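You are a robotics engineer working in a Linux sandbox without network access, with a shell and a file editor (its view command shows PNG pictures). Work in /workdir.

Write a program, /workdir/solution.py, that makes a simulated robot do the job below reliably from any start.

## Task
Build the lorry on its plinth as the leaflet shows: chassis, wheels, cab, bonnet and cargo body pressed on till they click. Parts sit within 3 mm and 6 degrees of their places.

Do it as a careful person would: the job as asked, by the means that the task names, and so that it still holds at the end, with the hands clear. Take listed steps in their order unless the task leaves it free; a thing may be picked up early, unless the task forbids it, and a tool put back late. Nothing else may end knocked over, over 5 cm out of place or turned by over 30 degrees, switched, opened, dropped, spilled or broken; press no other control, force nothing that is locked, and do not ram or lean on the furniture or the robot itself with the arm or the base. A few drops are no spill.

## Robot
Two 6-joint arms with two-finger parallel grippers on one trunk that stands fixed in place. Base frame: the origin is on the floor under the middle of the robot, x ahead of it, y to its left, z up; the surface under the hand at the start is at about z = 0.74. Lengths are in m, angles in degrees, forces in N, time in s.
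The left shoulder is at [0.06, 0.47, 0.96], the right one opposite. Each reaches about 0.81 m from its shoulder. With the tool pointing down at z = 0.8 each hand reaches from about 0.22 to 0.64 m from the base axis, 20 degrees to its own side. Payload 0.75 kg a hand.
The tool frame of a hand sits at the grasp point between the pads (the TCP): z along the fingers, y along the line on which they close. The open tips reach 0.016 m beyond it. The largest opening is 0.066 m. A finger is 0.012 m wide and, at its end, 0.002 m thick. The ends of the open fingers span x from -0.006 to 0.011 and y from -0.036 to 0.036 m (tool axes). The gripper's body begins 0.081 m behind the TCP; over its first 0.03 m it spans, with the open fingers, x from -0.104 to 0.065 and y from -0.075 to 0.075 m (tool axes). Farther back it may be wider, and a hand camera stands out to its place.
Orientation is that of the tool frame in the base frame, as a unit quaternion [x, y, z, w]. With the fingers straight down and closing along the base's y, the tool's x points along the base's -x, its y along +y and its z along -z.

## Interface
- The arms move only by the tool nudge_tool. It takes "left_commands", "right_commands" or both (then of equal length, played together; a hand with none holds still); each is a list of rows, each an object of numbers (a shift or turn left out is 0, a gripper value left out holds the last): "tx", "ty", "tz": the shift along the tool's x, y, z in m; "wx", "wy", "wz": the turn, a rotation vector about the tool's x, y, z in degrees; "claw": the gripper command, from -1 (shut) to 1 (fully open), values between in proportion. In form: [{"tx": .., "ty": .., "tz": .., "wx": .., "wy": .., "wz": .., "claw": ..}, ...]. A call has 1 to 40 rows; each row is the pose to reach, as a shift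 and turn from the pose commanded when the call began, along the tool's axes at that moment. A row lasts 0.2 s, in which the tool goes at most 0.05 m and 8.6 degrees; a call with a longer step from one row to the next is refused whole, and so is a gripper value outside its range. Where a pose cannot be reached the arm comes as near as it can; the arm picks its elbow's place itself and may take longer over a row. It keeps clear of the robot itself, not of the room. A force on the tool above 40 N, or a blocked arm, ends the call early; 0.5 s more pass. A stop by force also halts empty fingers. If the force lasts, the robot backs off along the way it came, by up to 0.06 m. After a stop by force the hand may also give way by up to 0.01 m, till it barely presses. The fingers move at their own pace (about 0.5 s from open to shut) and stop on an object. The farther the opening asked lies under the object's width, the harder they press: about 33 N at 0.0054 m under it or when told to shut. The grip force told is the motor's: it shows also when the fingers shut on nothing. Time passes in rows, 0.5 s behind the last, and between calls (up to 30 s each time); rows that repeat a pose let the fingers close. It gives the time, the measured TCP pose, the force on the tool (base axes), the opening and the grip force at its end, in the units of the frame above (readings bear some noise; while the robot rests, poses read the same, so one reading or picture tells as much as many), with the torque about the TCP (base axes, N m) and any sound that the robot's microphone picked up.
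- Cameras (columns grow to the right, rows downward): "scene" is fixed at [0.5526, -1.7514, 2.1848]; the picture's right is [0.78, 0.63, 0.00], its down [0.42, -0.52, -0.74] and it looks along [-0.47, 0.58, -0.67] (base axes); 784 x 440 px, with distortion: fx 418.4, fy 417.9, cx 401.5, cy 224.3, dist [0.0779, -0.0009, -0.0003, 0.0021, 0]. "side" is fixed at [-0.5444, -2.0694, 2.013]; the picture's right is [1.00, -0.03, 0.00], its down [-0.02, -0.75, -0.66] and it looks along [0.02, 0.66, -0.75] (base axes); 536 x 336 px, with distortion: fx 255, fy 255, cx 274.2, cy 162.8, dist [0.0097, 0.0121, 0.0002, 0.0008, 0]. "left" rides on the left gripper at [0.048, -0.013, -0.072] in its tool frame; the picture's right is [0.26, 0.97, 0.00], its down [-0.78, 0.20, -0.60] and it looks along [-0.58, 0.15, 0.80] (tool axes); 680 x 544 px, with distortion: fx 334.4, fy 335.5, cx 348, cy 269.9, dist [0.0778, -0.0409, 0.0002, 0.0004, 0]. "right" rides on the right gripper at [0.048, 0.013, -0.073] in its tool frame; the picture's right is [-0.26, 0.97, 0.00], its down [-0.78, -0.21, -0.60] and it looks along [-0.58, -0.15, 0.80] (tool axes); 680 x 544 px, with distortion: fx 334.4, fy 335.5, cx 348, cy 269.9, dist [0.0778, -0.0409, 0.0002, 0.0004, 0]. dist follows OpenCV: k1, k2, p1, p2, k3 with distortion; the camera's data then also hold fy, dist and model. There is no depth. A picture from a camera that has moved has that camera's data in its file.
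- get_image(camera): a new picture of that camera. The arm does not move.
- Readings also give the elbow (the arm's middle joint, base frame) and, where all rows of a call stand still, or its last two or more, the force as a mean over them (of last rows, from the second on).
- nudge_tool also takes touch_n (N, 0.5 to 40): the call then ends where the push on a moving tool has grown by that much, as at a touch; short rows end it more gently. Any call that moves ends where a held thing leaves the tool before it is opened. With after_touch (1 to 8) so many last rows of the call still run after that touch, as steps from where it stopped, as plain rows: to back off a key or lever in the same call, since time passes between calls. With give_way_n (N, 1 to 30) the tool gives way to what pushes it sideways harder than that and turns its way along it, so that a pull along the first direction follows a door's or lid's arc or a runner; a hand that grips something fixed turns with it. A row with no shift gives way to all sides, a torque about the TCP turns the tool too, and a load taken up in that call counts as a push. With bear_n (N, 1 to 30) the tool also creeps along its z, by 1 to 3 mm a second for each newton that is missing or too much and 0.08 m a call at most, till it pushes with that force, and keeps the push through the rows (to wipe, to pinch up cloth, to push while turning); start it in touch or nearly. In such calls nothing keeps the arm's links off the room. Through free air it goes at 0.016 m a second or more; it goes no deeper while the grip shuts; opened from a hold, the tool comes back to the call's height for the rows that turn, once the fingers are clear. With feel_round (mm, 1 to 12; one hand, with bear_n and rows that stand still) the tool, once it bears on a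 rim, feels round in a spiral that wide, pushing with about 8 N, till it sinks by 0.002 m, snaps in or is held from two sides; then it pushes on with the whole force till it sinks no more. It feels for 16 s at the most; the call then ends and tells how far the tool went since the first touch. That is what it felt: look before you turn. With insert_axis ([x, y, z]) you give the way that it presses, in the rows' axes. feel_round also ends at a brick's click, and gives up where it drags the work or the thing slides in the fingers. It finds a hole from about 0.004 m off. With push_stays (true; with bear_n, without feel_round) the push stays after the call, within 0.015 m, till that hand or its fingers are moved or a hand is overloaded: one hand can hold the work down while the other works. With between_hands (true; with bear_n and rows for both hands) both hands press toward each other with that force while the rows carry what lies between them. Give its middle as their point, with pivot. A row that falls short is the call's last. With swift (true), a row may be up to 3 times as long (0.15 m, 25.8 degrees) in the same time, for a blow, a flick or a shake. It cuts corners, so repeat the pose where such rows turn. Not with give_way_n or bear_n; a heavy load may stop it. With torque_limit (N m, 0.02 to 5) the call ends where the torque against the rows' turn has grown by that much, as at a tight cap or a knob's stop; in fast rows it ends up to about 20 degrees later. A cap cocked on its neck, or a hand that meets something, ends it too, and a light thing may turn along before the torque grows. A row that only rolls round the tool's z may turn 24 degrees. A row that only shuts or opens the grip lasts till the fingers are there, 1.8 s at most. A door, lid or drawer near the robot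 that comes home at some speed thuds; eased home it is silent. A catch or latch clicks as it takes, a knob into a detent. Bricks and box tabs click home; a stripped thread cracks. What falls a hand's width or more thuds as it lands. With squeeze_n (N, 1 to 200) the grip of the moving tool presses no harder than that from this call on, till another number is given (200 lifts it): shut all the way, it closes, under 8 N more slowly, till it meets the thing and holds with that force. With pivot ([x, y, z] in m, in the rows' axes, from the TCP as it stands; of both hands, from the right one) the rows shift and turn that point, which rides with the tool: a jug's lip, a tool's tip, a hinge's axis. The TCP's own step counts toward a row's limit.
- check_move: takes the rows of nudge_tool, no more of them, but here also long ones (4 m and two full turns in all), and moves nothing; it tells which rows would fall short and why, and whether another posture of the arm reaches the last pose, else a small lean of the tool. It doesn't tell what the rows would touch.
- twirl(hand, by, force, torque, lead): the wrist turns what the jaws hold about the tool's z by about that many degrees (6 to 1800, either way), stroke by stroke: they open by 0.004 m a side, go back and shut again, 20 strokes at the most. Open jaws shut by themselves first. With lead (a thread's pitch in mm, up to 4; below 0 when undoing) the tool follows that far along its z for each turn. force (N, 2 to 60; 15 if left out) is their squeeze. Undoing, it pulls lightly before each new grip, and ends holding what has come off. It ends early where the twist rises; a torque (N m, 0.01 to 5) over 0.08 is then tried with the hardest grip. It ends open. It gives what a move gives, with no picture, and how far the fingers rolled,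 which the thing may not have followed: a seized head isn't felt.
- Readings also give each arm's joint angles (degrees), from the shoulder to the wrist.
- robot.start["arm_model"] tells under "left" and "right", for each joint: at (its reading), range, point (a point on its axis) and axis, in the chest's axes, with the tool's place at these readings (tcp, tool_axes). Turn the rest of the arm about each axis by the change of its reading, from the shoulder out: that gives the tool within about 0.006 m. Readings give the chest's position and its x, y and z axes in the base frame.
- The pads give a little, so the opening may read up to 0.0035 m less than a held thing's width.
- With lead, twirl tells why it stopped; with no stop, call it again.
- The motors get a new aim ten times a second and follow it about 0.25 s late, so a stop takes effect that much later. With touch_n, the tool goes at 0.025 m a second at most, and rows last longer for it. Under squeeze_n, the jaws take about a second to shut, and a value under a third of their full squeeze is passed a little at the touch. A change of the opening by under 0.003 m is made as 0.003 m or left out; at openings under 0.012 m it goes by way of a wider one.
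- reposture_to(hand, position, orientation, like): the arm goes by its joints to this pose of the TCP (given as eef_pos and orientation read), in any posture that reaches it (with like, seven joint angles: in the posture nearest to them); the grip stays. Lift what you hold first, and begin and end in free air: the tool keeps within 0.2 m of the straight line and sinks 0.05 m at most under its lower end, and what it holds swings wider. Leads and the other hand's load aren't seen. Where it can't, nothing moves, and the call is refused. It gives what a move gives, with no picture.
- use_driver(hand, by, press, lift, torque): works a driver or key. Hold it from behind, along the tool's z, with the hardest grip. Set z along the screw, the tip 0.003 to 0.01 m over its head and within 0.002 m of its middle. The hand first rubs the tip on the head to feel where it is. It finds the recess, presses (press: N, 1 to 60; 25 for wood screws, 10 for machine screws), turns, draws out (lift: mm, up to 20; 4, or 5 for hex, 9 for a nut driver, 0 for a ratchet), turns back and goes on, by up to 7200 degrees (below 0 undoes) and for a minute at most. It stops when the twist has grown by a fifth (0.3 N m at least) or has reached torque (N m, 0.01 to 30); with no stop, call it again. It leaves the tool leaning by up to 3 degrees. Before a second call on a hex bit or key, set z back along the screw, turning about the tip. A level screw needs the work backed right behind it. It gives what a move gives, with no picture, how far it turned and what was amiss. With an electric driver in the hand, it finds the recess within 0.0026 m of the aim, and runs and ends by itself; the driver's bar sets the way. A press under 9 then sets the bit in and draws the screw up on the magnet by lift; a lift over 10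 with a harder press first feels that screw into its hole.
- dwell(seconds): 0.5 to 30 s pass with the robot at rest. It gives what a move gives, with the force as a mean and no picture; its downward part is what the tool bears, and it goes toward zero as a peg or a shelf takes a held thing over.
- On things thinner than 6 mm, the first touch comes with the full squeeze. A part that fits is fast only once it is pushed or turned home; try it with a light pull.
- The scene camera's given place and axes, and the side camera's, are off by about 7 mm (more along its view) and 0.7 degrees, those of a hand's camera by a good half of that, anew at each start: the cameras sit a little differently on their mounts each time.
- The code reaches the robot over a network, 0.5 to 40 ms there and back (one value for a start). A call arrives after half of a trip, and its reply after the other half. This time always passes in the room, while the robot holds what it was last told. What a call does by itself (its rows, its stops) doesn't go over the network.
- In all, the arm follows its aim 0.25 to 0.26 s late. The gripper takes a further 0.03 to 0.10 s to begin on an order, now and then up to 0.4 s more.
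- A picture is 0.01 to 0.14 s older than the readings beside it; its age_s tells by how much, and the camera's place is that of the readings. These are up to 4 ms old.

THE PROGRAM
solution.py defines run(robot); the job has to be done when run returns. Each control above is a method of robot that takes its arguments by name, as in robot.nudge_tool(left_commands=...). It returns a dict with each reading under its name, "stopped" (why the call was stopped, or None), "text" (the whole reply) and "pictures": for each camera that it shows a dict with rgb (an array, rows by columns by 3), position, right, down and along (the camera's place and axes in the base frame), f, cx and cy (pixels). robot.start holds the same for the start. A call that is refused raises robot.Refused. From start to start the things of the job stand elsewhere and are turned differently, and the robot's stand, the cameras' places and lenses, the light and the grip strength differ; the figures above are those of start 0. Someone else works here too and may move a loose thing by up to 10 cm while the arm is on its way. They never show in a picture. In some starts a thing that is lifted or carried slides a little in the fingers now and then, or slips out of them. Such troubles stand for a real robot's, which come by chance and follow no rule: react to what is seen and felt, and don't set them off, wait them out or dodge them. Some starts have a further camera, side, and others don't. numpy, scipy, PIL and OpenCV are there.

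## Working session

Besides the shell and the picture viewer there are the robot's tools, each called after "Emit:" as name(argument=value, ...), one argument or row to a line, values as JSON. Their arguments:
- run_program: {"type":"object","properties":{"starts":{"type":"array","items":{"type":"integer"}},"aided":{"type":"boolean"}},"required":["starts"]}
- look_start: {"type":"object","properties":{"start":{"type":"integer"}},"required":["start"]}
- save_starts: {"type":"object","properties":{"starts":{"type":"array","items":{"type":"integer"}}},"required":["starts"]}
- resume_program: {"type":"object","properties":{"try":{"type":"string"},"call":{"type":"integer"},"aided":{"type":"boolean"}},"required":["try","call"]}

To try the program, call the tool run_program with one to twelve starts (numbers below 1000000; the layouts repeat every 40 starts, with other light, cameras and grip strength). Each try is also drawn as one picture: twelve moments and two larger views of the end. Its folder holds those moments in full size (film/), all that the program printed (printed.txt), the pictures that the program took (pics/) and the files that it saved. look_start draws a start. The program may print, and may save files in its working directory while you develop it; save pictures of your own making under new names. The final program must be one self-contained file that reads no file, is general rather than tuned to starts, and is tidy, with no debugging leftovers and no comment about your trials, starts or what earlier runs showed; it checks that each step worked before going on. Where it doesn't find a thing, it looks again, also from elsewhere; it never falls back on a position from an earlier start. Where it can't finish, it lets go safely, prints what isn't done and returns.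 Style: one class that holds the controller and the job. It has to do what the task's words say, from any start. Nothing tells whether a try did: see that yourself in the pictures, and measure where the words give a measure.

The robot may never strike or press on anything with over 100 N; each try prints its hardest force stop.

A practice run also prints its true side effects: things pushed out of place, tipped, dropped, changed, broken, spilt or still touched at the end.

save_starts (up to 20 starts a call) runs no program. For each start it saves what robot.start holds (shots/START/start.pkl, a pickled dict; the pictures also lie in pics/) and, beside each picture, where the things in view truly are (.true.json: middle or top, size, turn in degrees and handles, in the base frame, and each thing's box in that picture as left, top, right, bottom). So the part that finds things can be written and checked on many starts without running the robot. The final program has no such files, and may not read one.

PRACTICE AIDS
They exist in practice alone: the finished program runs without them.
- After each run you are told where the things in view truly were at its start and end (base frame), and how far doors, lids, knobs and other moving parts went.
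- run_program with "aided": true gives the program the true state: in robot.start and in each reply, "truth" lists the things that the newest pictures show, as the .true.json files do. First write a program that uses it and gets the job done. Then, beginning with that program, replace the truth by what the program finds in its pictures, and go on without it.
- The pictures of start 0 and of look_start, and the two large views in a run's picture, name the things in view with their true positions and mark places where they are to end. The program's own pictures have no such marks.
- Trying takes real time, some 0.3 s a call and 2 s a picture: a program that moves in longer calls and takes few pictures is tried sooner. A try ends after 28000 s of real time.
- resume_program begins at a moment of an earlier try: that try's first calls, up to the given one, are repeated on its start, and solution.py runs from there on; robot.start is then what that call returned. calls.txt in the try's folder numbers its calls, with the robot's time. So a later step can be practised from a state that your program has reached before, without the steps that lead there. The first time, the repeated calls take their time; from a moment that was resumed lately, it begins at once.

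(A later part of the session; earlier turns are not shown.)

```bash
cd /workdir; grep -n -B16 -A30 "caught on" runs/043_start94/log.txt | cut -c1-260; grep -A3 "10 seat: before \[-0.  -1.2" runs/043_start91/log.txt | cut -c1-400
```

```text
255-  look [87, 88] tool [ 0.  -0.3  0.3] plinth [ 0.2  0.5 -0.1] hand [ 0.1 -0.1 -0.2 -0.6  0.2  0. ] left:0.73/276 righ:0.61/394 plin:0.59/3526 whee:0.48/130 whee:0.51/143 seat:0.51/628 stee:0.61/145 carg:0.57/297 drum:0.62/71 drum:0.65/255
256-  #407 nudge_ r n3 [-7.7 -0.4  4.8] F[ 0.3 -0.7 -0.5] w24.8 g33 
257-  #408 nudge_ r n3 [ 0.5 -0.3 -0.3] F[ 0.4  2.2 -0.2] w24.8 g33 
258-  look [89, 90] tool [ 0.1 -0.1  0.1] plinth [ 0.  0. -0.] hand [ 0.  -0.  -0.1 -0.1  0.  -0. ] left:0.74/299 righ:0.63/381 plin:0.58/3578 whee:0.47/143 whee:0.48/143 seat:0.53/603 stee:0.60/149 carg:0.55/304 drum:0.63/70 drum:0.66/267 whee:0.61/49
259-  631 9 seat: before [-2.8  4.5 66.3] [-0.7  0.1 -0.3]
260-        truth: est-true rel. plinth [-0.1 -0.2 -0.8] tilt 2 (plinth [-0.1  1.3  0.4])
261-  creep e44 n44 (left/aside/press) 45.4/0.9/0 42.8/1.2/0 41.1/0.3/1 37.9/0.3/1 33.2/0.7/2 28.7/0.5/0 27.1/0.4/1 23.4/0.5/0 20.7/0.4/0 18.9/0.9/1 14.6/0.4/0 12.3/1.0/0 6.0/0.4/0 2.2/0.2/0 -3.9/0.8/0
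262-  look [91, 92] tool [0.  0.2 0.9] plinth [-0.   0.1 -0. ] hand [ 0.1  0.  -0.1  0.   0.  -0.1] left:0.80/231 righ:0.62/384 plin:0.60/3479 whee:0.47/141 whee:0.49/143 seat:0.48/492 stee:0.68/69 carg:0.50/363 drum:0.62/69 drum:0.65/289 whee:0.61/119
263-  666 9 seat: crept [-2.1  3.6 14.4] [-0.9  0.2 -0.1]
264-        truth: est-true rel. plinth [ 0.6 -0.9 -0.8] tilt 2 (plinth [-0.1  1.4  0.4])
265-  #460 nudge_ r n3 [ 7.4  2.9 -6.2] F[ 1.5  1.8 -0.7] w24.8 g34 
266-  #461 nudge_ r n3 [ 0.2  0.  -0.2] F[-0.6 -0.7 -0.7] w24.8 g33 
267-  #462 nudge_ r n3 [ 0.4 -0.3 -0.3] F[-1.  -3.7 -0.5] w24.8 g34 
268-  look [93, 94] tool [ 0.9 -0.4 -0.5] plinth [ 0.  0. -0.] hand [ 0.   0.  -0.   0.   0.  -0.1] left:0.80/238 righ:0.62/387 plin:0.60/3537 whee:0.44/141 whee:0.50/143 seat:0.46/491 stee:0.69/67 carg:0.50/382 drum:0.62/69 drum:0.64/291 whee:0.62/119
269-  672 9 seat: before [-1.5 -1.7 14.4] [-0.4  0.4 -0.3]
270-        truth: est-true rel. plinth [ 0.3 -0.4 -0.7] tilt 2 (plinth [-0.   1.4  0.4])
271:  672 9 seat: SETBACK RuntimeError('the seat has caught on something') 
272-    at attempt><lambda>>advance>advance>fit>insert>lower>lower>line_up>fail
273-  #468 nudge_ l n10 [  0.3  -2.9 -44.8] F[ 0.4 -0.6 -0.8] w65.5 g0 
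274-  #470 nudge_ r n3 [ 1.8  0.1 -2.5] F[ 1.2  1.3 -0.7] w24.8 g33 
275-  #471 nudge_ r n10 [ 14.   -0.7 -41.2] F[ 0.6  3.9 -0.8] w24.8 g34 
276-  #472 nudge_ l n13 [ 173.1  152.9 -232.4] F[0.4 0.4 0.1] w65.5 g0 
277-  #473 nudge_ r n30 [ 43.  531.7 143.9] F[ 0.8  0.2 -1.2] w24.8 g32 
278-  look [95] tool [-0.9  2.  -0.1] plinth [-0. -0.  0.] hand [ 0.   0.  -0.1  0.1  0.1 -0. ] righ:0.75/138 seat:0.50/286
279-  #476 nudge_ r n4 [-12.3  -2.5  16.9] F[ 0.8  0.3 -1.1] w24.8 g33 
280-  #477 nudge_ r n3 [-0.   0.2  0. ] F[-0.6 -1.1 -0.9] w24.8 g32 
281-  creep e0 n11 (left/aside/press) 4.4/0.3/0 3.4/0.4/0 2.3/0.1/0 1.9/0.5/1 1.1/0.8/0 0.6/1.2/0 0.5/1.3/-2 0.1/0.6/0 -0.2/0.3/1 -0.4/0.7/3 -1.4/0.6/1
282-  #490 nudge_ r n2 [0. 0. 0.] F[-0.2  0.3 -0.3] w36.6 g0 
283-  #491 nudge_ r n6 [ -0.9  -0.9 -49.2] F[ 1.6  0.  -0.5] w36.6 g0 
284-  look [96] tool [0.2 0.3 0.4] plinth [ 0. -0.  0.] righ:0.65/173 whee:0.54/116 seat:0.50/242
285-  #494 nudge_ r n17 [ 175.   135.1 -137.6] F[-0.1  0.  -0.6] w36.6 g0 
286-  #495 nudge_ r n2 [0. 0. 0.] F[0.3 0.4 0.5] w65.9 g0 
287-  #496 nudge_ r n10 [-120.8  -10.1  195.9] F[ 0.9  0.5 -0.9] w65.9 g0 
288-  look [97] tool [ 1.   0.7 -0.7] plinth [-0. -0.  0.] righ:0.73/367 whee:0.50/220
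289-  #499 nudge_ r n37 [ 31.2 -34.1  13.5] F[ 0.  -0.1  0.2] w65.9 g0 
290-  look [98] tool [ 0.3 -0.4 -1.7] plinth [-0.7  0.7  0.1] righ:0.73/636 plin:0.60/67 whee:0.57/283 wind:0.67/166 roof:0.61/136 drum:0.70/94 drum:0.63/59 tail:0.65/97
291-  #502 nudge_ r n37 [ 24.1 -69.6  50.6] F[-2.7 -0.4 -0.7] w65.9 g0 
292-  look [99] tool [ 1.7  0.  -0.5] plinth [ 0. -0.  0.] righ:0.60/307
293-  737 9 seat: judge seat found True sure True at [ 459.1 -480.   762.3] up [ 0. -0. 10.] | 1714(c1461 s0.64 n655) 828(c1030 s0.42 n589) 598(c917 s0.34 n633) 594(c810 s0.37 n676) 
294-  737 9 seat: plan right 4.1 regrasp False hands 0 [-7.8 -0.  41.3] [170.4   0.   57.9]
295-  #505 nudge_ r n2 [0. 0. 0.] F[ 2.6  1.3 -0.8] w48.8 g0 
296-  #506 nudge_ r n14 [10.2  8.7 18.8] F[-1.  -0.9  0.2] w48.8 g0 
297-  look [100] tool [-0.1  0.8  0.1] plinth [ 0. -0.  0.] righ:0.66/224 whee:0.53/137 seat:0.54/255
298-  #509 nudge_ r n5 [ 0.9  0.8 24.5] F[ 0.8  0.  -0.2] w48.8 g0 
299-  #510 nudge_ r n3 [-0.  -0.  -0.3] F[ 0.  -0.5 -0.3] w48.8 g0 
300-  look [101] tool [-0.2  0.1 -0.3] plinth [ 0. -0.  0.] righ:0.76/236 whee:0.49/106 seat:0.54/305
301-  #513 nudge_ r n4 [ 0.8 -0.6 20.2] F[-1.  -0.2 -0.5] w48.8 g0 
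  961 10 seat: before [-0.  -1.2 16.9] [-0.2 -0.   0. ]
        truth: est-true rel. plinth [-0.4 -0.1 -0.1] tilt 0 (plinth [-1.2  4.   0.3])
  creep e9 n28 (left/aside/press) 16.5/1.6/-2 15.7/0.1/0 14.6/0.5/0 14.3/1.0/-1 13.6/0.1/0 12.5/1.7/0 12.7/1.4/4 13.6/1.0/8 13.5/0.5/5 12.1/0.6/7 12.5/0.3/8 12.8/0.9/6 12.7/0.3/2 12.9/0.9/-1
  look [125, 126] tool [0.2 0.1 0.2] plinth [-0. -0. -0.] hand [-0.  -0.   0.  -0.  -0.1  0. ] left:0.72/392 righ:0.51/210 plin:0.59/3557 whee:0.56/121 radi:0.64/105 engi:0.57/77 seat:0.46/404 stee:0.58/46 roof:0.64/199 carg:0.64/136 drum:0.67/68
```

```bash
cd /workdir && ls && ls dev dev/bak | head -80 && wc -l src/*.py && sed -n 1,175p src/g_move.py
```

```text
__pycache__
dev
pics
runs
shots
solution.py
src
start0
dev:
an1.py
an10.py
an2.py
an3.py
an4.py
an5.py
an6.py
an7.py
an8.py
an9.py
ba.py
bak
band.py
base0.py
build.py
cache
cam.py
chk_find.py
chk_plan.py
descent.py
dims.py
drumfit.py
drumfit2.py
drumfit3.py
drumfit4.py
dry.py
e10.py
e8.py
e9.py
ed.py
edge2.py
edge_stats.py
eng.py
f16.py
fake.py
final.py
fitcal.py
fric.py
grip0.py
grip1.py
harness.py
heights.py
jt.py
kin.py
lg.sh
m0.py
masks5.pkl
mk.sh
models.py
mount.py
mount2.py
ov.py
params.json
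plot.py
pushtest.py
py
q10.py
q11.py
q12.py
q13.py
q14.py
q15.py
q16.py
q9.py
replay.py
rerun.py
resid.py
seatgap.py
sep.py
servo.py
sheet.py
show.py
sm.sh
snap.py
state5.pkl
stiff.py
t_exp.py
t_id.py
t_job.py
   183 src/a_geo.py
   178 src/b_parts.py
   164 src/c_see.py
   184 src/d_arm.py
   329 src/e_state.py
   268 src/f_find.py
   307 src/g_move.py
   204 src/h_plan.py
   775 src/i_job.py
  2592 total

    # ------------------------------------------------------------ moving

    def play(self, tracks):
        """Sends (arm, commanded poses) tracks in step; tells whether they ran to their end."""
        length = max(len(poses) for _, poses in tracks)
        for begin in range(0, length, 40):
            rows, ends = {}, []
            for arm, poses in tracks:
                poses = [poses[min(k, len(poses) - 1)] for k in range(begin, min(begin + 40, length))]
                shifts = [gap(arm.command, T) * ([1] * 3 + [180 / np.pi] * 3) for T in poses]
                rows[arm.name + '_commands'] = [
                    dict(zip(('tx', 'ty', 'tz', 'wx', 'wy', 'wz'), map(float, v)), claw=arm.claw) for v in shifts]
                ends.append(poses[-1])
            self.read(self.robot.nudge_tool(**rows))
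            text, stopped = self.reply['text'], self.reply['stopped']
            for (arm, _), end in zip(tracks, ends):
                arm.command = arm.reading if stopped else end
                arm.adrift |= bool(stopped) or 'out of reach' in text
            if stopped:
                return False
        return True

    def drive(self, tracks):
        """Plays tracks that have to run to their end."""
        if not self.play([(arm, self.bridged(arm.command, poses)) for arm, poses in tracks]):
            self.fail(self.reply['stopped'])

    def lead(self, arm, q, drift):
        """How far the command has to lead soft joints that drift up (1), down (-1) or not at all."""
        sag = np.array([[[0, 0.85, 0.2, 0.2, 0.2, 0]], [[0, 0.3, 0.2, 0.2, 0.2, 0]]]) * gravity_load(arm.side, q)
        falling, rising = arm.lag[:, None] - sag
        return (rising + falling) / 2 + drift * (rising - falling) / 2

    def track(self, arm, waypoints, pace, force=np.zeros(3)):
        """Commanded poses that take the readings through the waypoints, and the joints' drift at the end."""
        path = [arm.q]
        for q in waypoints:
            tools = forward(arm.side, np.linspace(path[-1], q, 9)).tool
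            strides = np.linalg.norm(np.reshape([gap(A, B) for A, B in zip(tools, tools[1:])], (-1, 2, 3)), axis=2)
            path += list(np.linspace(path[-1], q, int(8 * (strides / [0.032, 0.11]).max() / pace) + 2)[1:])
        drifts = [np.zeros(6)]
        for change in np.diff(path, axis=0):
            drifts.append(np.clip(drifts[-1] + change / 0.1, -1, 1))
        path, drifts = np.array(path[1:] + path[-1:] * 2), np.array(drifts[1:] + drifts[-1:] + drifts[:1])
        commands = path + self.lead(arm, path, drifts) + give(arm.side, path, force, TIP)
        return forward(arm.side, commands).tool, drifts[-2]

    @staticmethod
    def bridged(start, poses):
        """The poses, with others in between wherever a row would be too long."""
        rows = [start]
        for T in poses:
            last, v = rows[-1], gap(rows[-1], T)
            count = int(max(np.linalg.norm(v[:3]) / 0.048, np.linalg.norm(v[3:]) / 0.145)) + 1
            rows += [last @ step(v * k / count) for k in range(1, count + 1)]
        return rows[1:]

    def follow(self, arm, waypoints, pace=1.0, learn=True):
        poses, drift = self.track(arm, waypoints, pace)
        self.drive([(arm, poses)])
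        if learn:
            arm.lag += 0.3 * np.clip(waypoints[-1] - arm.q, -0.4, 0.4) * np.array([drift == -1, drift == 1])

    def line(self, arm, T):
        """Waypoints of the straight way to T, as far as the arm reaches."""
        start = self.tool(arm)
        v = gap(start, T)
        count = int(np.linalg.norm(v[:3]) / 0.012) + 1
        q = self.joints(arm, np.array([start @ step(v * k / count) for k in range(1, count + 1)]))
        return list(q[np.cumprod(joint_room(q) > -4) > 0]) or [arm.q]

    def settle(self, arm, T, within):
        """Goes straight to a pose nearby, and corrects until the readings agree; tells whether the way was free.

        Small corrections spare the shoulder, which sticks the most."""
        way, least = unit(gap(self.tool(arm), T)[:3]), np.inf
        for rounds in range(6):
            error, change = gap(self.tool(arm), T), self.joints(arm, T) - arm.q
            off, turned = np.linalg.norm(error.reshape(2, 3), axis=1)
            least = min(least, np.linalg.norm(error[:3] - way * min(error[:3] @ way, 0)))
            if off < within and turned < 0.018 or rounds > (2 if least > BLOCKED else 4):
                break
            if rounds and abs(change[1]) < 0.6:
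                rates = point_rates(arm.side, arm.q, PINCH_POINT) * np.repeat([1, 0.06], 3)[:, None]
                self.follow(arm, [arm.q + np.linalg.lstsq(rates * (np.arange(6) != 1), rates @ change, None)[0]], 0.4)
            else:
                self.follow(arm, self.line(arm, T), 0.4)
        return least < BLOCKED

    def open_to(self, arm, width):
        arm.claw = float(np.clip(2 * width / FULL_OPENING - 1, -1, 1))
        self.drive([(arm, [arm.command] * 2)])

    def park(self, arm):
        """Takes an arm out of the way; there, an absolute move makes its commanded pose known again."""
        if arm.command is not None and np.abs(arm.q - PARK).max() > 4:
            self.travel(arm, PARK)
        if arm.adrift:
            arm.command, arm.adrift = forward(arm.side, PARK).tool, False
            self.read(self.robot.reposture_to(
                hand=arm.name, position=arm.command[:3, 3].tolist(), like=np.insert(PARK, 2, 0).tolist(),
                orientation=Rotation.from_matrix(arm.command[:3, :3]).as_quat().tolist()))

    def exert(self, arm, T, force, point):
        """Pushes with a point of the tool, so that the tool keeps the pose T for all that its joints give."""
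        q = self.joints(arm, T)[None]
        bend = give(arm.side, q, force, point)
        command = forward(arm.side, q + bend + self.lead(arm, q, np.clip(bend / 0.2, -1, 1))).tool[0]
        self.drive([(arm, [arm.command @ step(gap(arm.command, command) / 2), command, command])])

    def push(self, arm, way, point, forces):
        """Pushes along a way, harder and harder, till it clicks or gives way; level pushes slant down, never up."""
        start, extra, sounds = self.tool(arm), np.zeros(3), self.snaps + self.pops
        slanted = way - Z * 0.25 * (1 + way[2])
        for force in forces:
            shift = self.tool(arm)[:3, 3] - start[:3, 3]
            ahead, slip = way * (shift @ way), shift - way * (shift @ way)
            if self.snaps + self.pops > sounds or np.linalg.norm(ahead + 0.6 * slip) > 0.008:
                break
            wanted = slanted * force - SLIP_STIFFNESS * slip
            self.exert(arm, pose(ahead) @ start, wanted + extra, point)
            extra = np.clip(extra + 0.6 * np.clip(wanted + arm.force, -5, 5), -10, (10, 10, -10 * way[2]))

    def lean(self, arm, degrees):
        """Sets the joints' aims so far from where they would rest."""
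        q = arm.q[None]
        way = gap(arm.command, forward(arm.side, q + self.lead(arm, q, 0) + degrees).tool[0])
        shares = np.linspace(0, 1, int(np.linalg.norm(way[:3]) / 0.012) + 2)[1:]
        self.drive([(arm, [arm.command @ step(way * share) for share in shares])])

    def relax(self, arm, force=np.zeros(3)):
        self.lean(arm, give(arm.side, arm.q, force, PINCH_POINT))

    def band(self, arm):
        """The middle and the half width of the leads within which an arm's joints stick."""
        middle, edge = self.lead(arm, np.array([arm.q] * 2), np.c_[0:2])
        return middle, 0.85 * (edge - middle)

    def steer(self, arm, point, wanted, bias):
        """The plain shift of the command that makes the sticking joints move a point as wanted, and their changes."""
        rates, (middle, half) = point_rates(arm.side, arm.q, point), self.band(arm)
        lead, shift = np.clip(joints_for(arm.side, arm.command) - arm.q - middle - bias, -half, half), np.zeros(3)
        for reach in (0.002, 0.001, 0.0005, 0.0002):
            shifts = shift + reach * self.scatter
            leads = lead + shifts @ np.linalg.inv(rates)[:, :3].T
            changes = leads - (1 - CREEPING) * np.clip(leads, -half, half)
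            errors = (changes @ rates.T - np.r_[wanted, 0, 0, 0]) * np.repeat([1, 0.04], 3)
            k = ((errors ** 2).sum(1) + 0.01 * (shifts ** 2).sum(1)).argmin()
            shift = shifts[k]
        return shift, changes[k]

    def creep(self, arm, T, point, way, entry):
        """Edges a point of the tool along a way to where it is at T; where it catches, from entry on, it circles."""
        heading = np.linalg.solve(point_rates(arm.side, arm.q, point), np.r_[way, 0, 0, 0])
        self.lean(arm, self.band(arm)[1] * np.clip(heading * 0.03, -0.8, 0.8))
        across, bias, offset, mark, stuck, free = np.linalg.svd(way[None])[2][1:], 0.0, 0.0, np.inf, 0, 0.0
        slack, sounds = (arm.command - arm.reading)[:3, 3], self.snaps + self.pops
        for _ in range(160):
            error, q = apply(T, point) - apply(self.tool(arm), point), arm.q
            left, lead, stuck = error @ way, (arm.command - arm.reading)[:3, 3] @ way, stuck + 1
            aside, clear, inside = error - way * left, left > entry + 0.002, left < entry - 0.003
            if left < mark - 0.0007:
                offset = -aside if stuck > 9 and not clear else offset
                free = lead if left > entry or mark > 1 else min(lead, free + 0.001)
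                mark, stuck = left, 0
            angle = np.sqrt(5.5 * max(stuck - 7, 0)) * (not clear)
            self.trace(left, aside, (lead - free) * 1000, -arm.force @ way, stuck)  # dev
            arrived = left < (0.0015 if stuck > 3 else -0.001)
            blocked = angle > 15 or stuck > 15 and (clear or not entry)
            if arrived or blocked or self.snaps + self.pops > sounds:
                break
            aside = aside + offset + np.array([np.cos(angle), np.sin(angle)]) @ across * angle * 0.00013
            ahead = 0.0014 if inside else 0.001 * np.clip(1.5 - np.linalg.norm(aside) / 0.001, 0.4, 1)
            shift, changes = self.steer(arm, point, aside * (0.25 if inside else 0.5) + way * ahead, bias)
```

```bash
cd /workdir && cat src/i_job.py
```

```text
    # ------------------------------------------------------------ pressing and sliding

    def touch(self, arm, T, normal, opening=0.0):
        """Brings the fingertips to just before a surface, where T would touch it."""
        self.open_freely(arm, opening)
        self.travel(arm, self.joints(arm, pose(normal * 0.006 + Z * LIFT) @ T))
        before = self.where(self.plinth)
        self.observe([arm], WIDE_FIT)
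        T = self.where(self.plinth) @ inverse(before) @ T
        self.settle(arm, pose(normal * 0.005) @ T, 0.001)
        self.observe([arm])
        self.settle(arm, pose(normal * 0.001) @ T, 0.001)

    def withdraw(self, arm, normal):
        self.relax(arm)
        self.follow(arm, self.line(arm, pose(normal * 0.005) @ self.tool(arm)), 0.3, learn=False)
        self.back_off(arm)

    def best_poke(self, arms, points, normal):
        """The handiest arm and pose to press on one of some (point, cost) pairs; None if there is none."""
        options = [(cost + extra, arm, T) for arm in arms for point, extra in points
                   for cost, T in [self.fingertip_pose(arm, point, normal)] if np.isfinite(cost)]
        return min(options, key=lambda option: option[0])[1:] if options else None

    def poise(self, arms, points, normal):
        """Brings the handiest of some arms to touch one of some (point, cost) pairs; returns that arm."""
        arm, T = self.best_poke(arms, points, normal) or self.fail('no way to press')
        self.touch(arm, T, normal)
        return arm

    def bracing(self, index):
        """Where the chassis, or else the plinth, can be held down so that a wheel's push shifts neither."""
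        wheel = np.array(STEPS[index][1]) / 1000
        spots = [(apply(self.where(self.parts[0]), (x, 0, 0.024)), x, 0) for x in (-0.118, -0.065, 0.028, 0.08, 0.104)]
        spots += [(apply(self.plinth.T, (x, -0.058 * np.sign(wheel[1]), 0.0117)), x, 2.5)
                  for x in (-0.14, -0.055, -0.025, 0.005, 0.04, 0.135)]
        return [(point, cost + 20 * abs(x - wheel[0])) for point, x, cost in spots]

    def loose(self):
        return [part for part in self.parts if part.found and part.parent is None]

    def riders(self, slab):
        """A slab with all that stands on it."""
        return [slab] + [part for part in self.parts if self.rides(part, slab)] + [
            part for part in self.loose()
            if (np.abs(apply(inverse(slab.T), self.middle(part))[:2]) < slab.form.high[:2]).all()]

    def blockers(self, slab, goal):
        """The loose parts that a slab would run into on its way to a pose; None if anything else is in that way."""
        form, riders = slab.form, self.riders(slab)
        rim = form.points[(form.solid == 0) & (form.points[:, 2] < 0.001) & (form.lottery < 0.2)] + Z * 0.005
        way = np.array([slab.T @ step(gap(slab.T, goal) * share) for share in np.linspace(0, 1, 6)])

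        def blocks(items):
            gaps = clearance(items, way, rim, 0.0, 0.013)
            return gaps.min() < gaps[0] - 0.003

        if blocks([self.platform] + self.items(riders + self.loose())):
            return None
        return [part for part in self.loose() if part not in riders and blocks([(part.form, part.T)])]

    def clear_way(self, slab, goal):
        """Sets aside the loose parts that lie in a slab's way."""
        for body in self.blockers(slab, goal) or ():
            if not body.sure:
                self.locate(body)
            starts = self.both_ratings(body, body.T, Z * LIFT, PICK_PLAY)
            grasp = self.best_grasp(body, starts, starts)
            if np.isfinite(grasp.cost):
                self.take(body, grasp, Z * LIFT)
                self.set_aside(grasp.arm)
            else:
                self.dislodge(body)
                self.locate(body)

    def slide(self, slab, goal, hands, onset=((0.5, 0), (1, 0.5))):
        """Slides a slab to a pose with hands that hold or touch it: (arm, tool pose in its axes, steady force) each.

        The onset gives the shares of that force and of the drag with which the hands begin."""
        start, motion, riders = slab.T, gap(slab.T, goal), self.riders(slab)
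        shares = np.linspace(0, 1, int(np.linalg.norm(motion[:3]) / 0.005) + 4)
        way = start @ np.array([step(motion * share) for share in shares])
        drag = unit(goal[:3, 3] - start[:3, 3]) * DRAGS[slab is self.plinth] / len(hands)
        slab.sure, slab.slid = False, True
        try:
            for poses, (press, pull) in zip((way[:1], way[:1], way[1:], way[-1:]), (*onset, (1, 1), (0.5, 0.3))):
                self.drive([(arm, self.track(arm, self.joints(arm, poses @ hold), 9, force * press + drag * pull)[0])
                            for arm, hold, force in hands])
        finally:
            moved = np.mean([gap(start, self.tool(arm) @ inverse(hold)) for arm, hold, _ in hands], 0)
            for body in riders:
                if body.parent is None:
                    body.T = start @ step(moved * [1, 1, 0, 0, 0, 1]) @ inverse(start) @ body.T
            self.note('slid', gap(goal, slab.T))  # dev

    def shove(self, mat, goal):
        """Slides a mat to a pose, held by its edges between the fingertips of both hands."""
        self.clear_way(mat, goal)
        self.make_way(None)
        riders, half, best = self.riders(mat), mat.form.highs[0], (np.inf, None)
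        normals = [mat.T[:3, 1] * arm.side for arm in self.arms]
        for x in (0, 0.03, -0.03, -0.06, 0.06, -0.1, -0.14):
            if x * x / half[1] < best[0] - 2.5:
                costs, tools = zip(*[self.fingertip_pose(
                    arm, apply(mat.T, (x, half[1] * arm.side, half[2] * 0.58)), normal, riders, goal @ inverse(mat.T))
                    for arm, normal in zip(self.arms, normals)])
                best = min(best, (sum(costs) + x * x / half[1], tools), key=lambda option: option[0])
        holds = [inverse(mat.T) @ T for T in best[1] or self.fail('no way to take hold of the ' + mat.kind)]
        for arm, hold, normal in zip(self.arms, holds, normals):
            self.touch(arm, mat.T @ hold, normal)
        self.slide(mat, goal, [(arm, hold, -normal * SQUEEZE) for arm, hold, normal in zip(self.arms, holds, normals)])
        for arm, normal in zip(self.arms, normals):
            self.withdraw(arm, normal)
        self.make_way(None)
        self.find_slab(mat, riders)

    def tow(self, goal):
        """Drags the plinth to a pose by the middle of its chassis, bearing down a little lest that spring off."""
        plinth, chassis, ends = self.plinth, self.parts[0], []
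        self.clear_way(plinth, goal)
        for plinth.T in (goal, plinth.T):
            ends.append(self.both_ratings(chassis, self.where(chassis), Z * LIFT, PICK_PLAY))
        grasp = self.best_grasp(chassis, *ends)
        arm = grasp.arm if np.isfinite(grasp.cost) else self.fail('no way to tow the plinth')
        self.note(f'tow {arm.name} {grasp.cost:.1f}', gap(plinth.T, goal))  # dev
        self.make_way(arm)
        self.shake(plinth, *SLIDE / 5)
        self.clasp(chassis, grasp)
        try:
            self.slide(plinth, goal, [(arm, inverse(plinth.T) @ self.tool(arm), -Z * BEARING)])
            self.relax(arm, -Z * BEARING / 2)
        finally:
            self.release(arm, chassis)
        self.find_slab(plinth)
        self.note('found', gap(goal, plinth.T))  # dev
        self.press_again()

    def push_back(self):
        """Pushes the plinth toward where it came from, with the open fingertips against the lorry's bumper."""
        plinth, motion = self.plinth, gap(self.plinth.T, self.plinth.home)
        veer = np.clip(motion[5], -motion[0], motion[0])
        aside = np.clip(motion[1], *motion[0] * (veer / 2 + np.array([-SIDEWAYS, SIDEWAYS])))
        goal, normal = plinth.T @ step(np.array([motion[0], aside, 0, 0, 0, veer])), -plinth.T[:3, 0]
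        self.clear_way(plinth, goal)
        tools = np.array([self.where(self.parts[0]) @ pose(BUMPER, turn(Y, -lean) @ turn(X, 180)) @ pose(-FINGER_EDGE)
                          for lean in (4, 9, 14)])
        ends, before = (tools, goal @ inverse(plinth.T) @ tools), pose(normal * 0.006) @ tools
        costs = np.array([np.maximum(*[self.awkwardness(arm, end, Z * LIFT) for end in ends])
                          - 300 * self.room(arm, self.joints(arm, before), PUSHING_WIDTH, self.obstacles())
                          for arm in self.arms])
        if np.isinf(costs).all():
            self.fail('no way to push the plinth')
        a, k = np.unravel_index(costs.argmin(), costs.shape)
        arm, hold = self.arms[a], inverse(plinth.T) @ tools[k]
        self.note(f'push back {arm.name} {np.round(costs, 1).tolist()}', gap(plinth.T, goal))  # dev
        self.make_way(arm)
        self.touch(arm, plinth.T @ hold, normal, PUSHING_WIDTH)
        self.slide(plinth, goal, [(arm, hold, -Z * BEARING)], ((0, 0.6), (0.4, 0.9)))
        self.withdraw(arm, normal)
        self.find_slab(plinth)
        self.note('found', gap(goal, plinth.T))  # dev

    def push_aside(self):
        """Pushes the plinth sideways toward where it came from, with a fingertip against its edge."""
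        plinth, aside = self.plinth, gap(self.plinth.T, self.plinth.home)[1]
        arm = self.left if aside < 0 else self.right
        goal, normal = plinth.T @ pose(Y * aside * 0.6), plinth.T[:3, 1] * arm.side
        self.clear_way(plinth, goal)
        self.make_way(None)
        edge = apply(plinth.T, plinth.form.highs[0] * [0, arm.side, 0.55])
        cost, T = self.fingertip_pose(arm, edge, normal, self.riders(plinth), goal @ inverse(plinth.T))
        hold = inverse(plinth.T) @ T if np.isfinite(cost) else self.fail('no way to push the plinth')
        self.note(f'push aside {arm.name} {cost:.1f}', gap(plinth.T, goal))  # dev
        self.touch(arm, T, normal)
        self.slide(plinth, goal, [(arm, hold, 0 * Z)])
        self.withdraw(arm, normal)
        self.find_slab(plinth)
        self.note('found', gap(goal, plinth.T))  # dev

    def find_slab(self, slab, riders=()):
        """Finds the plinth or a mat again after it has moved, and takes the loose things on it along."""
        arm, start, loose = self.free_arm(slab.T[:3, 3]), slab.T, [body for body in riders[1:] if body.parent is None]
        for body in loose:
            body.hidden = True
        slab.sure = False
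        for along, turned in SPOT_VIEWS:
            if not self.face(arm, slab.T[:3, 3], sights_along(np.array(along) * [1, arm.side, 1], 0.36), turned):
                continue
            if slab.sure:
                self.observe([arm], WIDE_FIT)
                break
            self.doubt(slab, (15, 15, 0.1), (0.02, 0.02, 5))
            views = self.observe([arm], WIDEST_FIT)
            if slab.score < GOOD_FIT:
                slab.T = self.match_slab(views[0], slab, PAINTS[slab.form.paints[0]], start[:3, 3], 0.12)
                self.doubt(slab, (15, 15, 0.1), (0.02, 0.02, 5))
                self.observe([arm], WIDEST_FIT, [slab])
            slab.sure = slab.score > GOOD_FIT - 0.05
        for body in loose:
            body.T, body.hidden = slab.T @ inverse(start) @ body.T, False
            self.doubt(body, (2, 2, 1), (1, 1, 3))
        self.park(arm)

    # ------------------------------------------------------------ handling parts

    def carrier(self, index):
        return self.parts[CARRIERS[index]] if index else self.plinth

    def place(self, index):
        """Where a part belongs, reckoned from the body that carries it."""
        nominal = [pose(np.array(place) / 1000, turn(X, angle)) for _, place, angle, _ in STEPS] + [np.eye(4)]
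        return self.where(self.carrier(index)) @ inverse(nominal[CARRIERS[index]]) @ nominal[index]

    def misfit(self, index):
        """How far a part is from its place: sideways, in height and in degrees."""
        body = self.parts[index]
        place, middle = self.place(index), pose(centre(body.form))
        errors = np.array([gap(place @ twin @ middle, self.where(body) @ middle) for twin in body.form.grasps.twins])
        errors[:, 5] *= body.kind not in ROUND
        error = errors[np.linalg.norm(errors[:, 3:], axis=1).argmin()]
        return np.linalg.norm(error[:2]), error[2], np.degrees(np.linalg.norm(error[3:]))

    def widest(self, arm, body, T, width, play):
        """The widest opening, up to some play, with which the fingers clear all but a part on their way to T."""
        q, others = self.joints(arm, T @ pose(np.outer([0, 0.012, 0.025, HOVER], -Z))), self.limbs(self.other(arm))
        shares = np.array([1, 0.7, 0.5, 0.35, 0.2])
        openings = [opening_for(width, play * share) for share in shares]
        gaps = np.array([self.room(arm, q, opening, self.obstacles([body] if share < 0.6 else []) + others).min()
                         for share, opening in zip(shares, openings)])
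        return openings[np.argmax(gaps > np.minimum(0.001 + 0.001 * shares, gaps.max() - 0.0002))]

    def make_way(self, worker):
        """Parks the arms, but for the one that is about to work."""
        for arm in self.arms:
            if arm is not worker or arm.adrift:
                self.park(arm)

    def clasp(self, body, grasp):
        """Closes a hand on a part that lies somewhere, is fitted or is held out by the other hand."""
        arm, body.T, giver = grasp.arm, body.T @ grasp.start, self.other(grasp.arm)
        sink = Z * 0.001 * (np.ptp(np.vstack(body.form.corners) @ body.T[2, :3]) < 0.008 and not giver.held)

        def target(back):
            return pose(-sink) @ self.where(body) @ grasp.tool @ pose(-Z * back)

        self.open_freely(arm, self.widest(arm, body, pose(sink) @ target(0), grasp.width, 0.012))
        self.travel(arm, self.joints(arm, target(HOVER)))
        if giver.held:
            self.fade(arm, 60)
            self.observe([giver, arm], WIDEST_FIT)
        elif not body.fitted:
            self.doubt(body, (3, 3, 1), (2, 2, 4))
        for back, schedule, least in ((0.02, WIDE_FIT, 0.27), (0, FINE_FIT, 0.24), (0, FINE_FIT, 0.12)):
            expected, body.score = self.middle(body), 0.35
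            self.observe([arm] + [giver] * bool(giver.held), schedule)
            if body.score < least or np.linalg.norm(self.middle(body) - expected) > 0.012:
                body.found = body.sure = bool(giver.held) or body.fitted
                self.plinth.sure &= not body.fitted
                self.fail('the ' + body.kind + ' is not where it was')
            if not self.settle(arm, target(back), 0.0015):
                body.sure = False
                self.fail('the fingers cannot get at the ' + body.kind)
        self.open_to(arm, 0)
        if abs(arm.width - grasp.width + 0.0012) > min(0.004, 0.55 * grasp.width):
            body.sure = False
            self.open_to(arm, opening_for(grasp.width, 0.004))
            self.fail('the fingers missed the ' + body.kind)
        arm.grip = grasp.width

    def seize(self, body, grasp):
< truncated lines 272-491 >
...        return self.snaps - self.pops >= len(clicked)

        clicked = [index for index in CLICKS if self.parts[index].clicked]
        suspects = [] if all_home() else sorted(clicked, key=distance)
        suspects = [index for index in suspects if self.parts[index].kind != 'wheel' or distance(index) < 0.035]
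        if suspects[:1] == [CAB] and not self.parts[ROOF].fitted:
            self.make_way(None)
            if not self.best_poke(self.arms, self.press_points(CAB), Z):
                return
        for index in suspects * 2:
            if not all_home():  # dev
                self.note(f'again {index}')  # dev
            self.persist(lambda: self.press_home(index), all_home, 1)
        self.undone += [] if all_home() else ['pressing home a part that sprang off']
        self.pops = self.snaps - len(clicked)

    def insert(self, index, grasp):
        arm, body = grasp.arm, self.parts[index]
        eyes = self.hover(index, arm, grasp.end)
        self.lower(index, eyes, grasp.end)
        central = np.linalg.norm(apply(inverse(body.T), PINCH_POINT)[:2]) < 0.012
        if central and index in CLICKS and not body.clicked and (
                index not in ROAD_WHEELS or self.best_poke([self.other(arm)], self.bracing(index), Z)):
            self.press_home(index, eyes)
        else:
            self.let_go(eyes, self.carrier(index))

    def seated(self, index, slack=0.0):
        aside, height, angle = self.misfit(index)
        return self.parts[index].score > 0.25 and aside < 0.0022 and abs(height) < 0.002 + slack and angle < 4.5

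    def confirm(self, index):
        """Checks a part that was let go at its place, from more sides if it looks wrong, and gets its click."""
        body, slack = self.parts[index], 0.004 * (index in CLICKS)
        for attempt in range(3):
            self.press_again()
            if not body.clicked and not self.seated(index, slack):
                if self.plinth.score < GOOD_FIT:
                    self.find_slab(self.plinth)
                self.doubt(body, 3, 5)
                self.look_round(self.middle(body), 0.2)
            if attempt == 2 or not slack or body.clicked or not self.seated(index, slack):
                break
            body.refused = body.presses > 1
            self.press_home(index)
        self.note(f'result {np.round(np.array(self.misfit(index)) * [1e3, 1e3, 1], 1)} score {body.score:.2f} click {body.clicked}')  # dev
        if not body.clicked and not self.seated(index, -slack / 4):
            body.found = body.sure = body.score > 0.35
            body.refused = body.found
            self.fail('the ' + body.kind + ' is not seated')
        self.accept(index)

    def accept(self, index):
        body, carrier = self.parts[index], self.carrier(index)
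        body.parent, body.T, body.fitted = carrier, inverse(self.where(carrier)) @ self.place(index), True
        self.doubt(body, 0.4, (0.6, 0.6, 1))

    def recheck(self, index, views):
        """Takes a step back if some views show that its part is gone or clearly off its place."""
        body = self.parts[index]
        body.hidden = True
        for view in views:
            self.mask(view)
        body.hidden = False
        fit, = self.identify(body, views, poses=[self.place(index)])
        aside, height, angle = self.misfit(index)
        moved = fit.score > 0.35 and (max(aside, height) > 0.004 or angle > 10)
        self.note(f'recheck {index} colours {fit.colours:.0f} score {fit.score:.2f} seen {fit.seen} misfit {aside * 1e3:.1f} {height * 1e3:.1f} {angle:.1f}')  # dev
        if moved or fit.colours < 0 and fit.score < 0.25:
            body.fitted, body.sure, body.found = False, False, moved
        else:
            self.accept(index)

    def station(self, index):
        """Where to tow the plinth before a step, so that it is in reach but well on the table; None if it may stay."""
        def stretch(T):
            return np.linalg.norm(apply(T, X * 0.085)[:2] - [0.06, 0.47])

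        here, home, (limit, overhang) = self.plinth.T, self.plinth.home, TOWS.get(index, (0, 0))
        if index not in TOWS or stretch(here) < limit and here[0, 3] > NEAREST_STATION - 0.01:
            return None
        x = max(self.table[1][0, 3] - overhang, NEAREST_STATION)
        stations = [pose((x, home[1, 3] + aside, TABLE), turn(Z, yaw))
                    for aside in np.arange(-3, 9) * 0.005 for yaw in (-4, 0, 4)
                    if np.hypot(max(x - home[0, 3], 0), abs(aside) - SIDEWAYS * max(home[0, 3] - x, 0)) < 0.028]
        stations.sort(key=lambda T: max(stretch(T), limit - 0.015) + abs(T[1, 3] - home[1, 3]) / 10 + abs(T[1, 0]) / 20)
        ways = [(len(parts), k) for k, T in enumerate(stations) if (parts := self.blockers(self.plinth, T)) is not None]
        station = stations[min(ways)[1]] if ways else here
        return station if np.linalg.norm(apply(station, X * 0.085) - apply(here, X * 0.085)) > 0.008 else None

    def draw_mat(self, parts):
        """Draws the right mat nearer if one of these parts lies on it out of reach; tells whether it did."""
        mat = self.mats[1]

        def reach(body, shift):
            grasps = body.form.grasps
            tools = pose(shift) @ body.T @ grasps.twins @ grasps.tools[:, None]
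            return min((self.awkwardness(arm, tools, Z * LIFT).min(1) + grasps.costs).min() for arm in self.arms)

        parts = [body for body in self.riders(mat)[1:] if body in parts]
        for shift in np.outer([0, 0.04, 0.06, 0.08], -X):
            parts = [body for body in parts if reach(body, shift) > AWKWARD - 1]
            if not parts:
                break
        goal = pose(shift) @ mat.T
        if shift.any() and goal[0, 3] > mat.home[0, 3] - 0.1 and self.blockers(mat, goal) is not None:
            self.shove(mat, goal)
            return True
        return False

    def dislodge(self, body):
        """Pushes a part that no hand can grasp to where it lies more freely."""
        T, middle, options = self.where(body), self.middle(body), []
        points, others = apply(T, body.form.points[body.form.lottery < 0.25]), self.obstacles([body])
        middle[2] = min(middle[2], points[:, 2].min() + 0.008)
        for way in about(Z, np.arange(0, 360, 30)) @ X:
            point = middle + way * (cast([(body.form, T)], middle - way * 0.2, way[None]).t[0] - 0.2)
            gaps = clearance(others, pose(np.outer(np.arange(7), way) / 100 + Z * 0.004), points, 0.0, 0.002)
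            for count in (3, 6):
                shift = pose(way * count / 100)
                goal = apply(shift, middle)
                clear = gaps[:count + 1].min() > gaps[0] - 0.002 and goal[0] > self.table[1][0, 3] - 0.17
                if clear and np.isfinite(point).all():
                    ratings = self.both_ratings(body, shift @ T, Z * LIFT, PICK_PLAY)
                    remoteness = 10 + 20 * np.hypot(goal[0] - 0.35, abs(goal[1]) - 0.3)
                    options.append((min(remoteness, *[rating.costs.min() for rating in ratings]), point, way, shift))
        for _, point, way, shift in sorted(options, key=lambda option: option[0]):
            for arm in self.arms[::1 if point[1] > 0 else -1]:
                cost, tool = self.fingertip_pose(arm, point, -way, [body], shift)
                if np.isfinite(cost):
                    self.make_way(arm)
                    self.touch(arm, tool, -way)
                    body.T, body.found, body.sure = shift @ body.T, False, False
                    self.follow(arm, self.line(arm, shift @ self.tool(arm)), 0.2, learn=False)
                    return self.withdraw(arm, -way)
        self.fail('no way to grasp the ' + body.kind)

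    def final_ratings(self, index, out):
        """Both arms' ratings of a part's grasps at its place; in the cab, the camera must not hang near the bonnet."""
        body = self.parts[index]
        ends = self.both_ratings(body, self.place(index), out, DROP_PLAY)
        for rating in ends if index in IN_CAB else ():
            rating.costs[body.form.grasps.tools[:, 2, 0] < -0.55] = np.inf
        return ends

    def fit(self, index):
        """One go at a step: it ends with the part fitted, or lying better for the next go."""
        body = self.parts[index]
        if not self.plinth.sure or self.plinth.score < 0.2:
            self.find_slab(self.plinth)
        for mat in self.mats:
            if mat.seen > 200 and mat.score < 0.2:
                self.find_slab(mat, self.riders(mat))
        for part in self.loose():
            if part.score < 0.12:
                part.found = part.sure = False
                self.locate(part)
        if not body.sure:
            self.locate(body)
        if self.seated(index, 0.004 * (index in CLICKS)) and not body.refused:
            self.attach(body, self.carrier(index))
            return self.confirm(index)
        out = self.place(index)[:3, 2] * (STEPS[index][3] / 1000 + 0.015)
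        aside, height, _ = self.misfit(index)
        lift = out if aside < 0.008 and abs(height) < np.linalg.norm(out) else Z * LIFT
        starts = self.both_ratings(body, self.where(body), lift, PICK_PLAY)
        ends = self.final_ratings(index, out)
        grasp = self.plan(body, starts, ends)
        self.note(f'plan {grasp.arm.name} {grasp.cost:.1f} regrasp {grasp.stop is not None} hands {bool(grasp.onward) + bool(grasp.onward and grasp.onward.onward)}', gap(np.eye(4), grasp.tool))  # dev
        if not np.isfinite(grasp.cost):
            body.sure = False
            if all(np.isinf(rating.costs).all() for rating in ends):
                self.fail('the place of the ' + body.kind + ' is out of reach')
            return self.draw_mat([body]) or self.dislodge(body)
        self.take(body, grasp, lift)
        while grasp.onward:
            grasp = grasp.onward
            self.hand_over(body, grasp)
        if grasp.stop is not None:
            return self.set_down(grasp.arm, grasp.stop @ grasp.end)
        self.insert(index, grasp)
        self.confirm(index)

    def disengage(self, arm):
        """Frees a hand whose part is on its pegs or axle: lets go if that is down, or else draws it straight off."""
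        index = self.parts.index(arm.held)
        aside, height, angle = self.misfit(index)
        if aside < 0.003 and abs(height) < 0.003 and angle < 5:
            self.let_go([arm], self.carrier(index))
        elif aside < 0.008 and -0.003 < height < 0.016:
            out = pose(self.place(index)[:3, 2] * (0.019 - height))
            self.follow(arm, self.line(arm, out @ self.tool(arm)), 0.2, learn=False)

    def recover(self):
        """After a setback: frees the hands, puts down what they hold and takes them out of the way."""
        self.read(self.robot.dwell(seconds=1.0))
        for arm in self.arms:
            if arm.held and arm.width < SHUT:
                self.lose(arm.held)
            arm.grip = min(arm.grip, arm.width + 0.001)
            if np.abs(arm.q - PARK).max() > 4:
                with suppress(RuntimeError):
                    self.relax(arm)
                    if arm.held:
                        self.disengage(arm)
                    self.back_off(arm)
        for arm in sorted(self.arms, key=lambda arm: bool(arm.held)):
            if arm.held:
                self.make_way(arm)
                self.set_aside(arm)
            self.park(arm)

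    def attempt(self, action):
        """Tells whether an action went without a setback."""
        try:
            action()
        except (RuntimeError, ValueError, self.robot.Refused) as setback:
            self.setback(setback)  # dev
            print('Setback:', setback)
            self.upset = True
            return False
        return True

    def persist(self, action, done, goes):
        """Repeats an action, recovering from its setbacks, until it is done or the goes are used up."""
        for _ in range(goes):
            if done() or not (self.attempt(action) or any(self.attempt(self.recover) for _ in range(3))):
                break
        return done()

    def mend(self, spot):
        """Looks at the uncovered parts near a spot that merely sit on their pegs, and refits any that came off."""
        suspects = [index for index, body in enumerate(self.parts)
                    if body.fitted and index not in CLICKS and np.linalg.norm(self.middle(body) - spot) < 0.08
                    and cast(self.items([body]), self.middle(body), Z[None]).item[0] < 0]
        views = suspects and self.look_round(np.mean([self.middle(self.parts[k]) for k in suspects], 0), 0.2)
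        for index in suspects:
            self.recheck(index, views)
        for index in suspects:
            self.persist(lambda: self.fit(index), lambda: self.parts[index].fitted, 4)

    def advance(self, index):
        """One go at a step, after mending what a setback may have done around its place."""
        if self.upset:
            self.mend(self.place(index)[:3, 3])
        self.upset = False
        self.fit(index)

    def assemble(self):
        """Goes through the leaflet's steps for as long as they work."""
        self.persist(lambda: self.draw_mat(self.parts), lambda: self.mats[1].slid, 2)
        for index, body in enumerate(self.parts):
            if self.skips(index):  # dev
                continue  # dev
            self.tag = f'{index} {body.kind}'  # dev
            self.persist(lambda: self.tow(self.station(index)), lambda: self.station(index) is None, 2)
            if not self.persist(lambda: self.advance(index), lambda: body.fitted, 8):
                break
        self.tag = 'end'  # dev

    def tidy_up(self):
        """Slides the plinth and the right mat back toward where they were."""
        def way_home(slab):
            return gap(slab.T, slab.home)[:2] * slab.slid

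        def far_enough(slab):
            return way_home(slab)[0] < 0.012 or np.linalg.norm(way_home(slab)) < 0.03

        plinth, mat = self.plinth, self.mats[1]
        self.persist(self.push_back, lambda: far_enough(plinth), 3)
        self.persist(self.push_aside, lambda: abs(way_home(plinth)[1]) < 0.038, 2)
        self.persist(lambda: self.shove(mat, mat.home), lambda: far_enough(mat), 3)
        astray = [slab for slab in (plinth, mat) if np.linalg.norm(way_home(slab)) > 0.048]
        self.undone += ['putting back the ' + slab.kind for slab in astray]

    def build(self):
        """The whole job; prints what is left undone."""
        if not self.persist(self.survey, lambda: self.plinth and self.plinth.home is not None, 2):
            return print('Not done: the plinth and the parts were not found.')
        self.assemble()
        self.undone += [f'step {index + 1} ({body.kind})' for index, body in enumerate(self.parts) if not body.fitted]
        self.tidy_up()
        self.press_again()
        self.persist(self.recover, lambda: False, 1)
        print('Not done: ' + ', '.join(self.undone) if self.undone else 'The lorry is built.')
```

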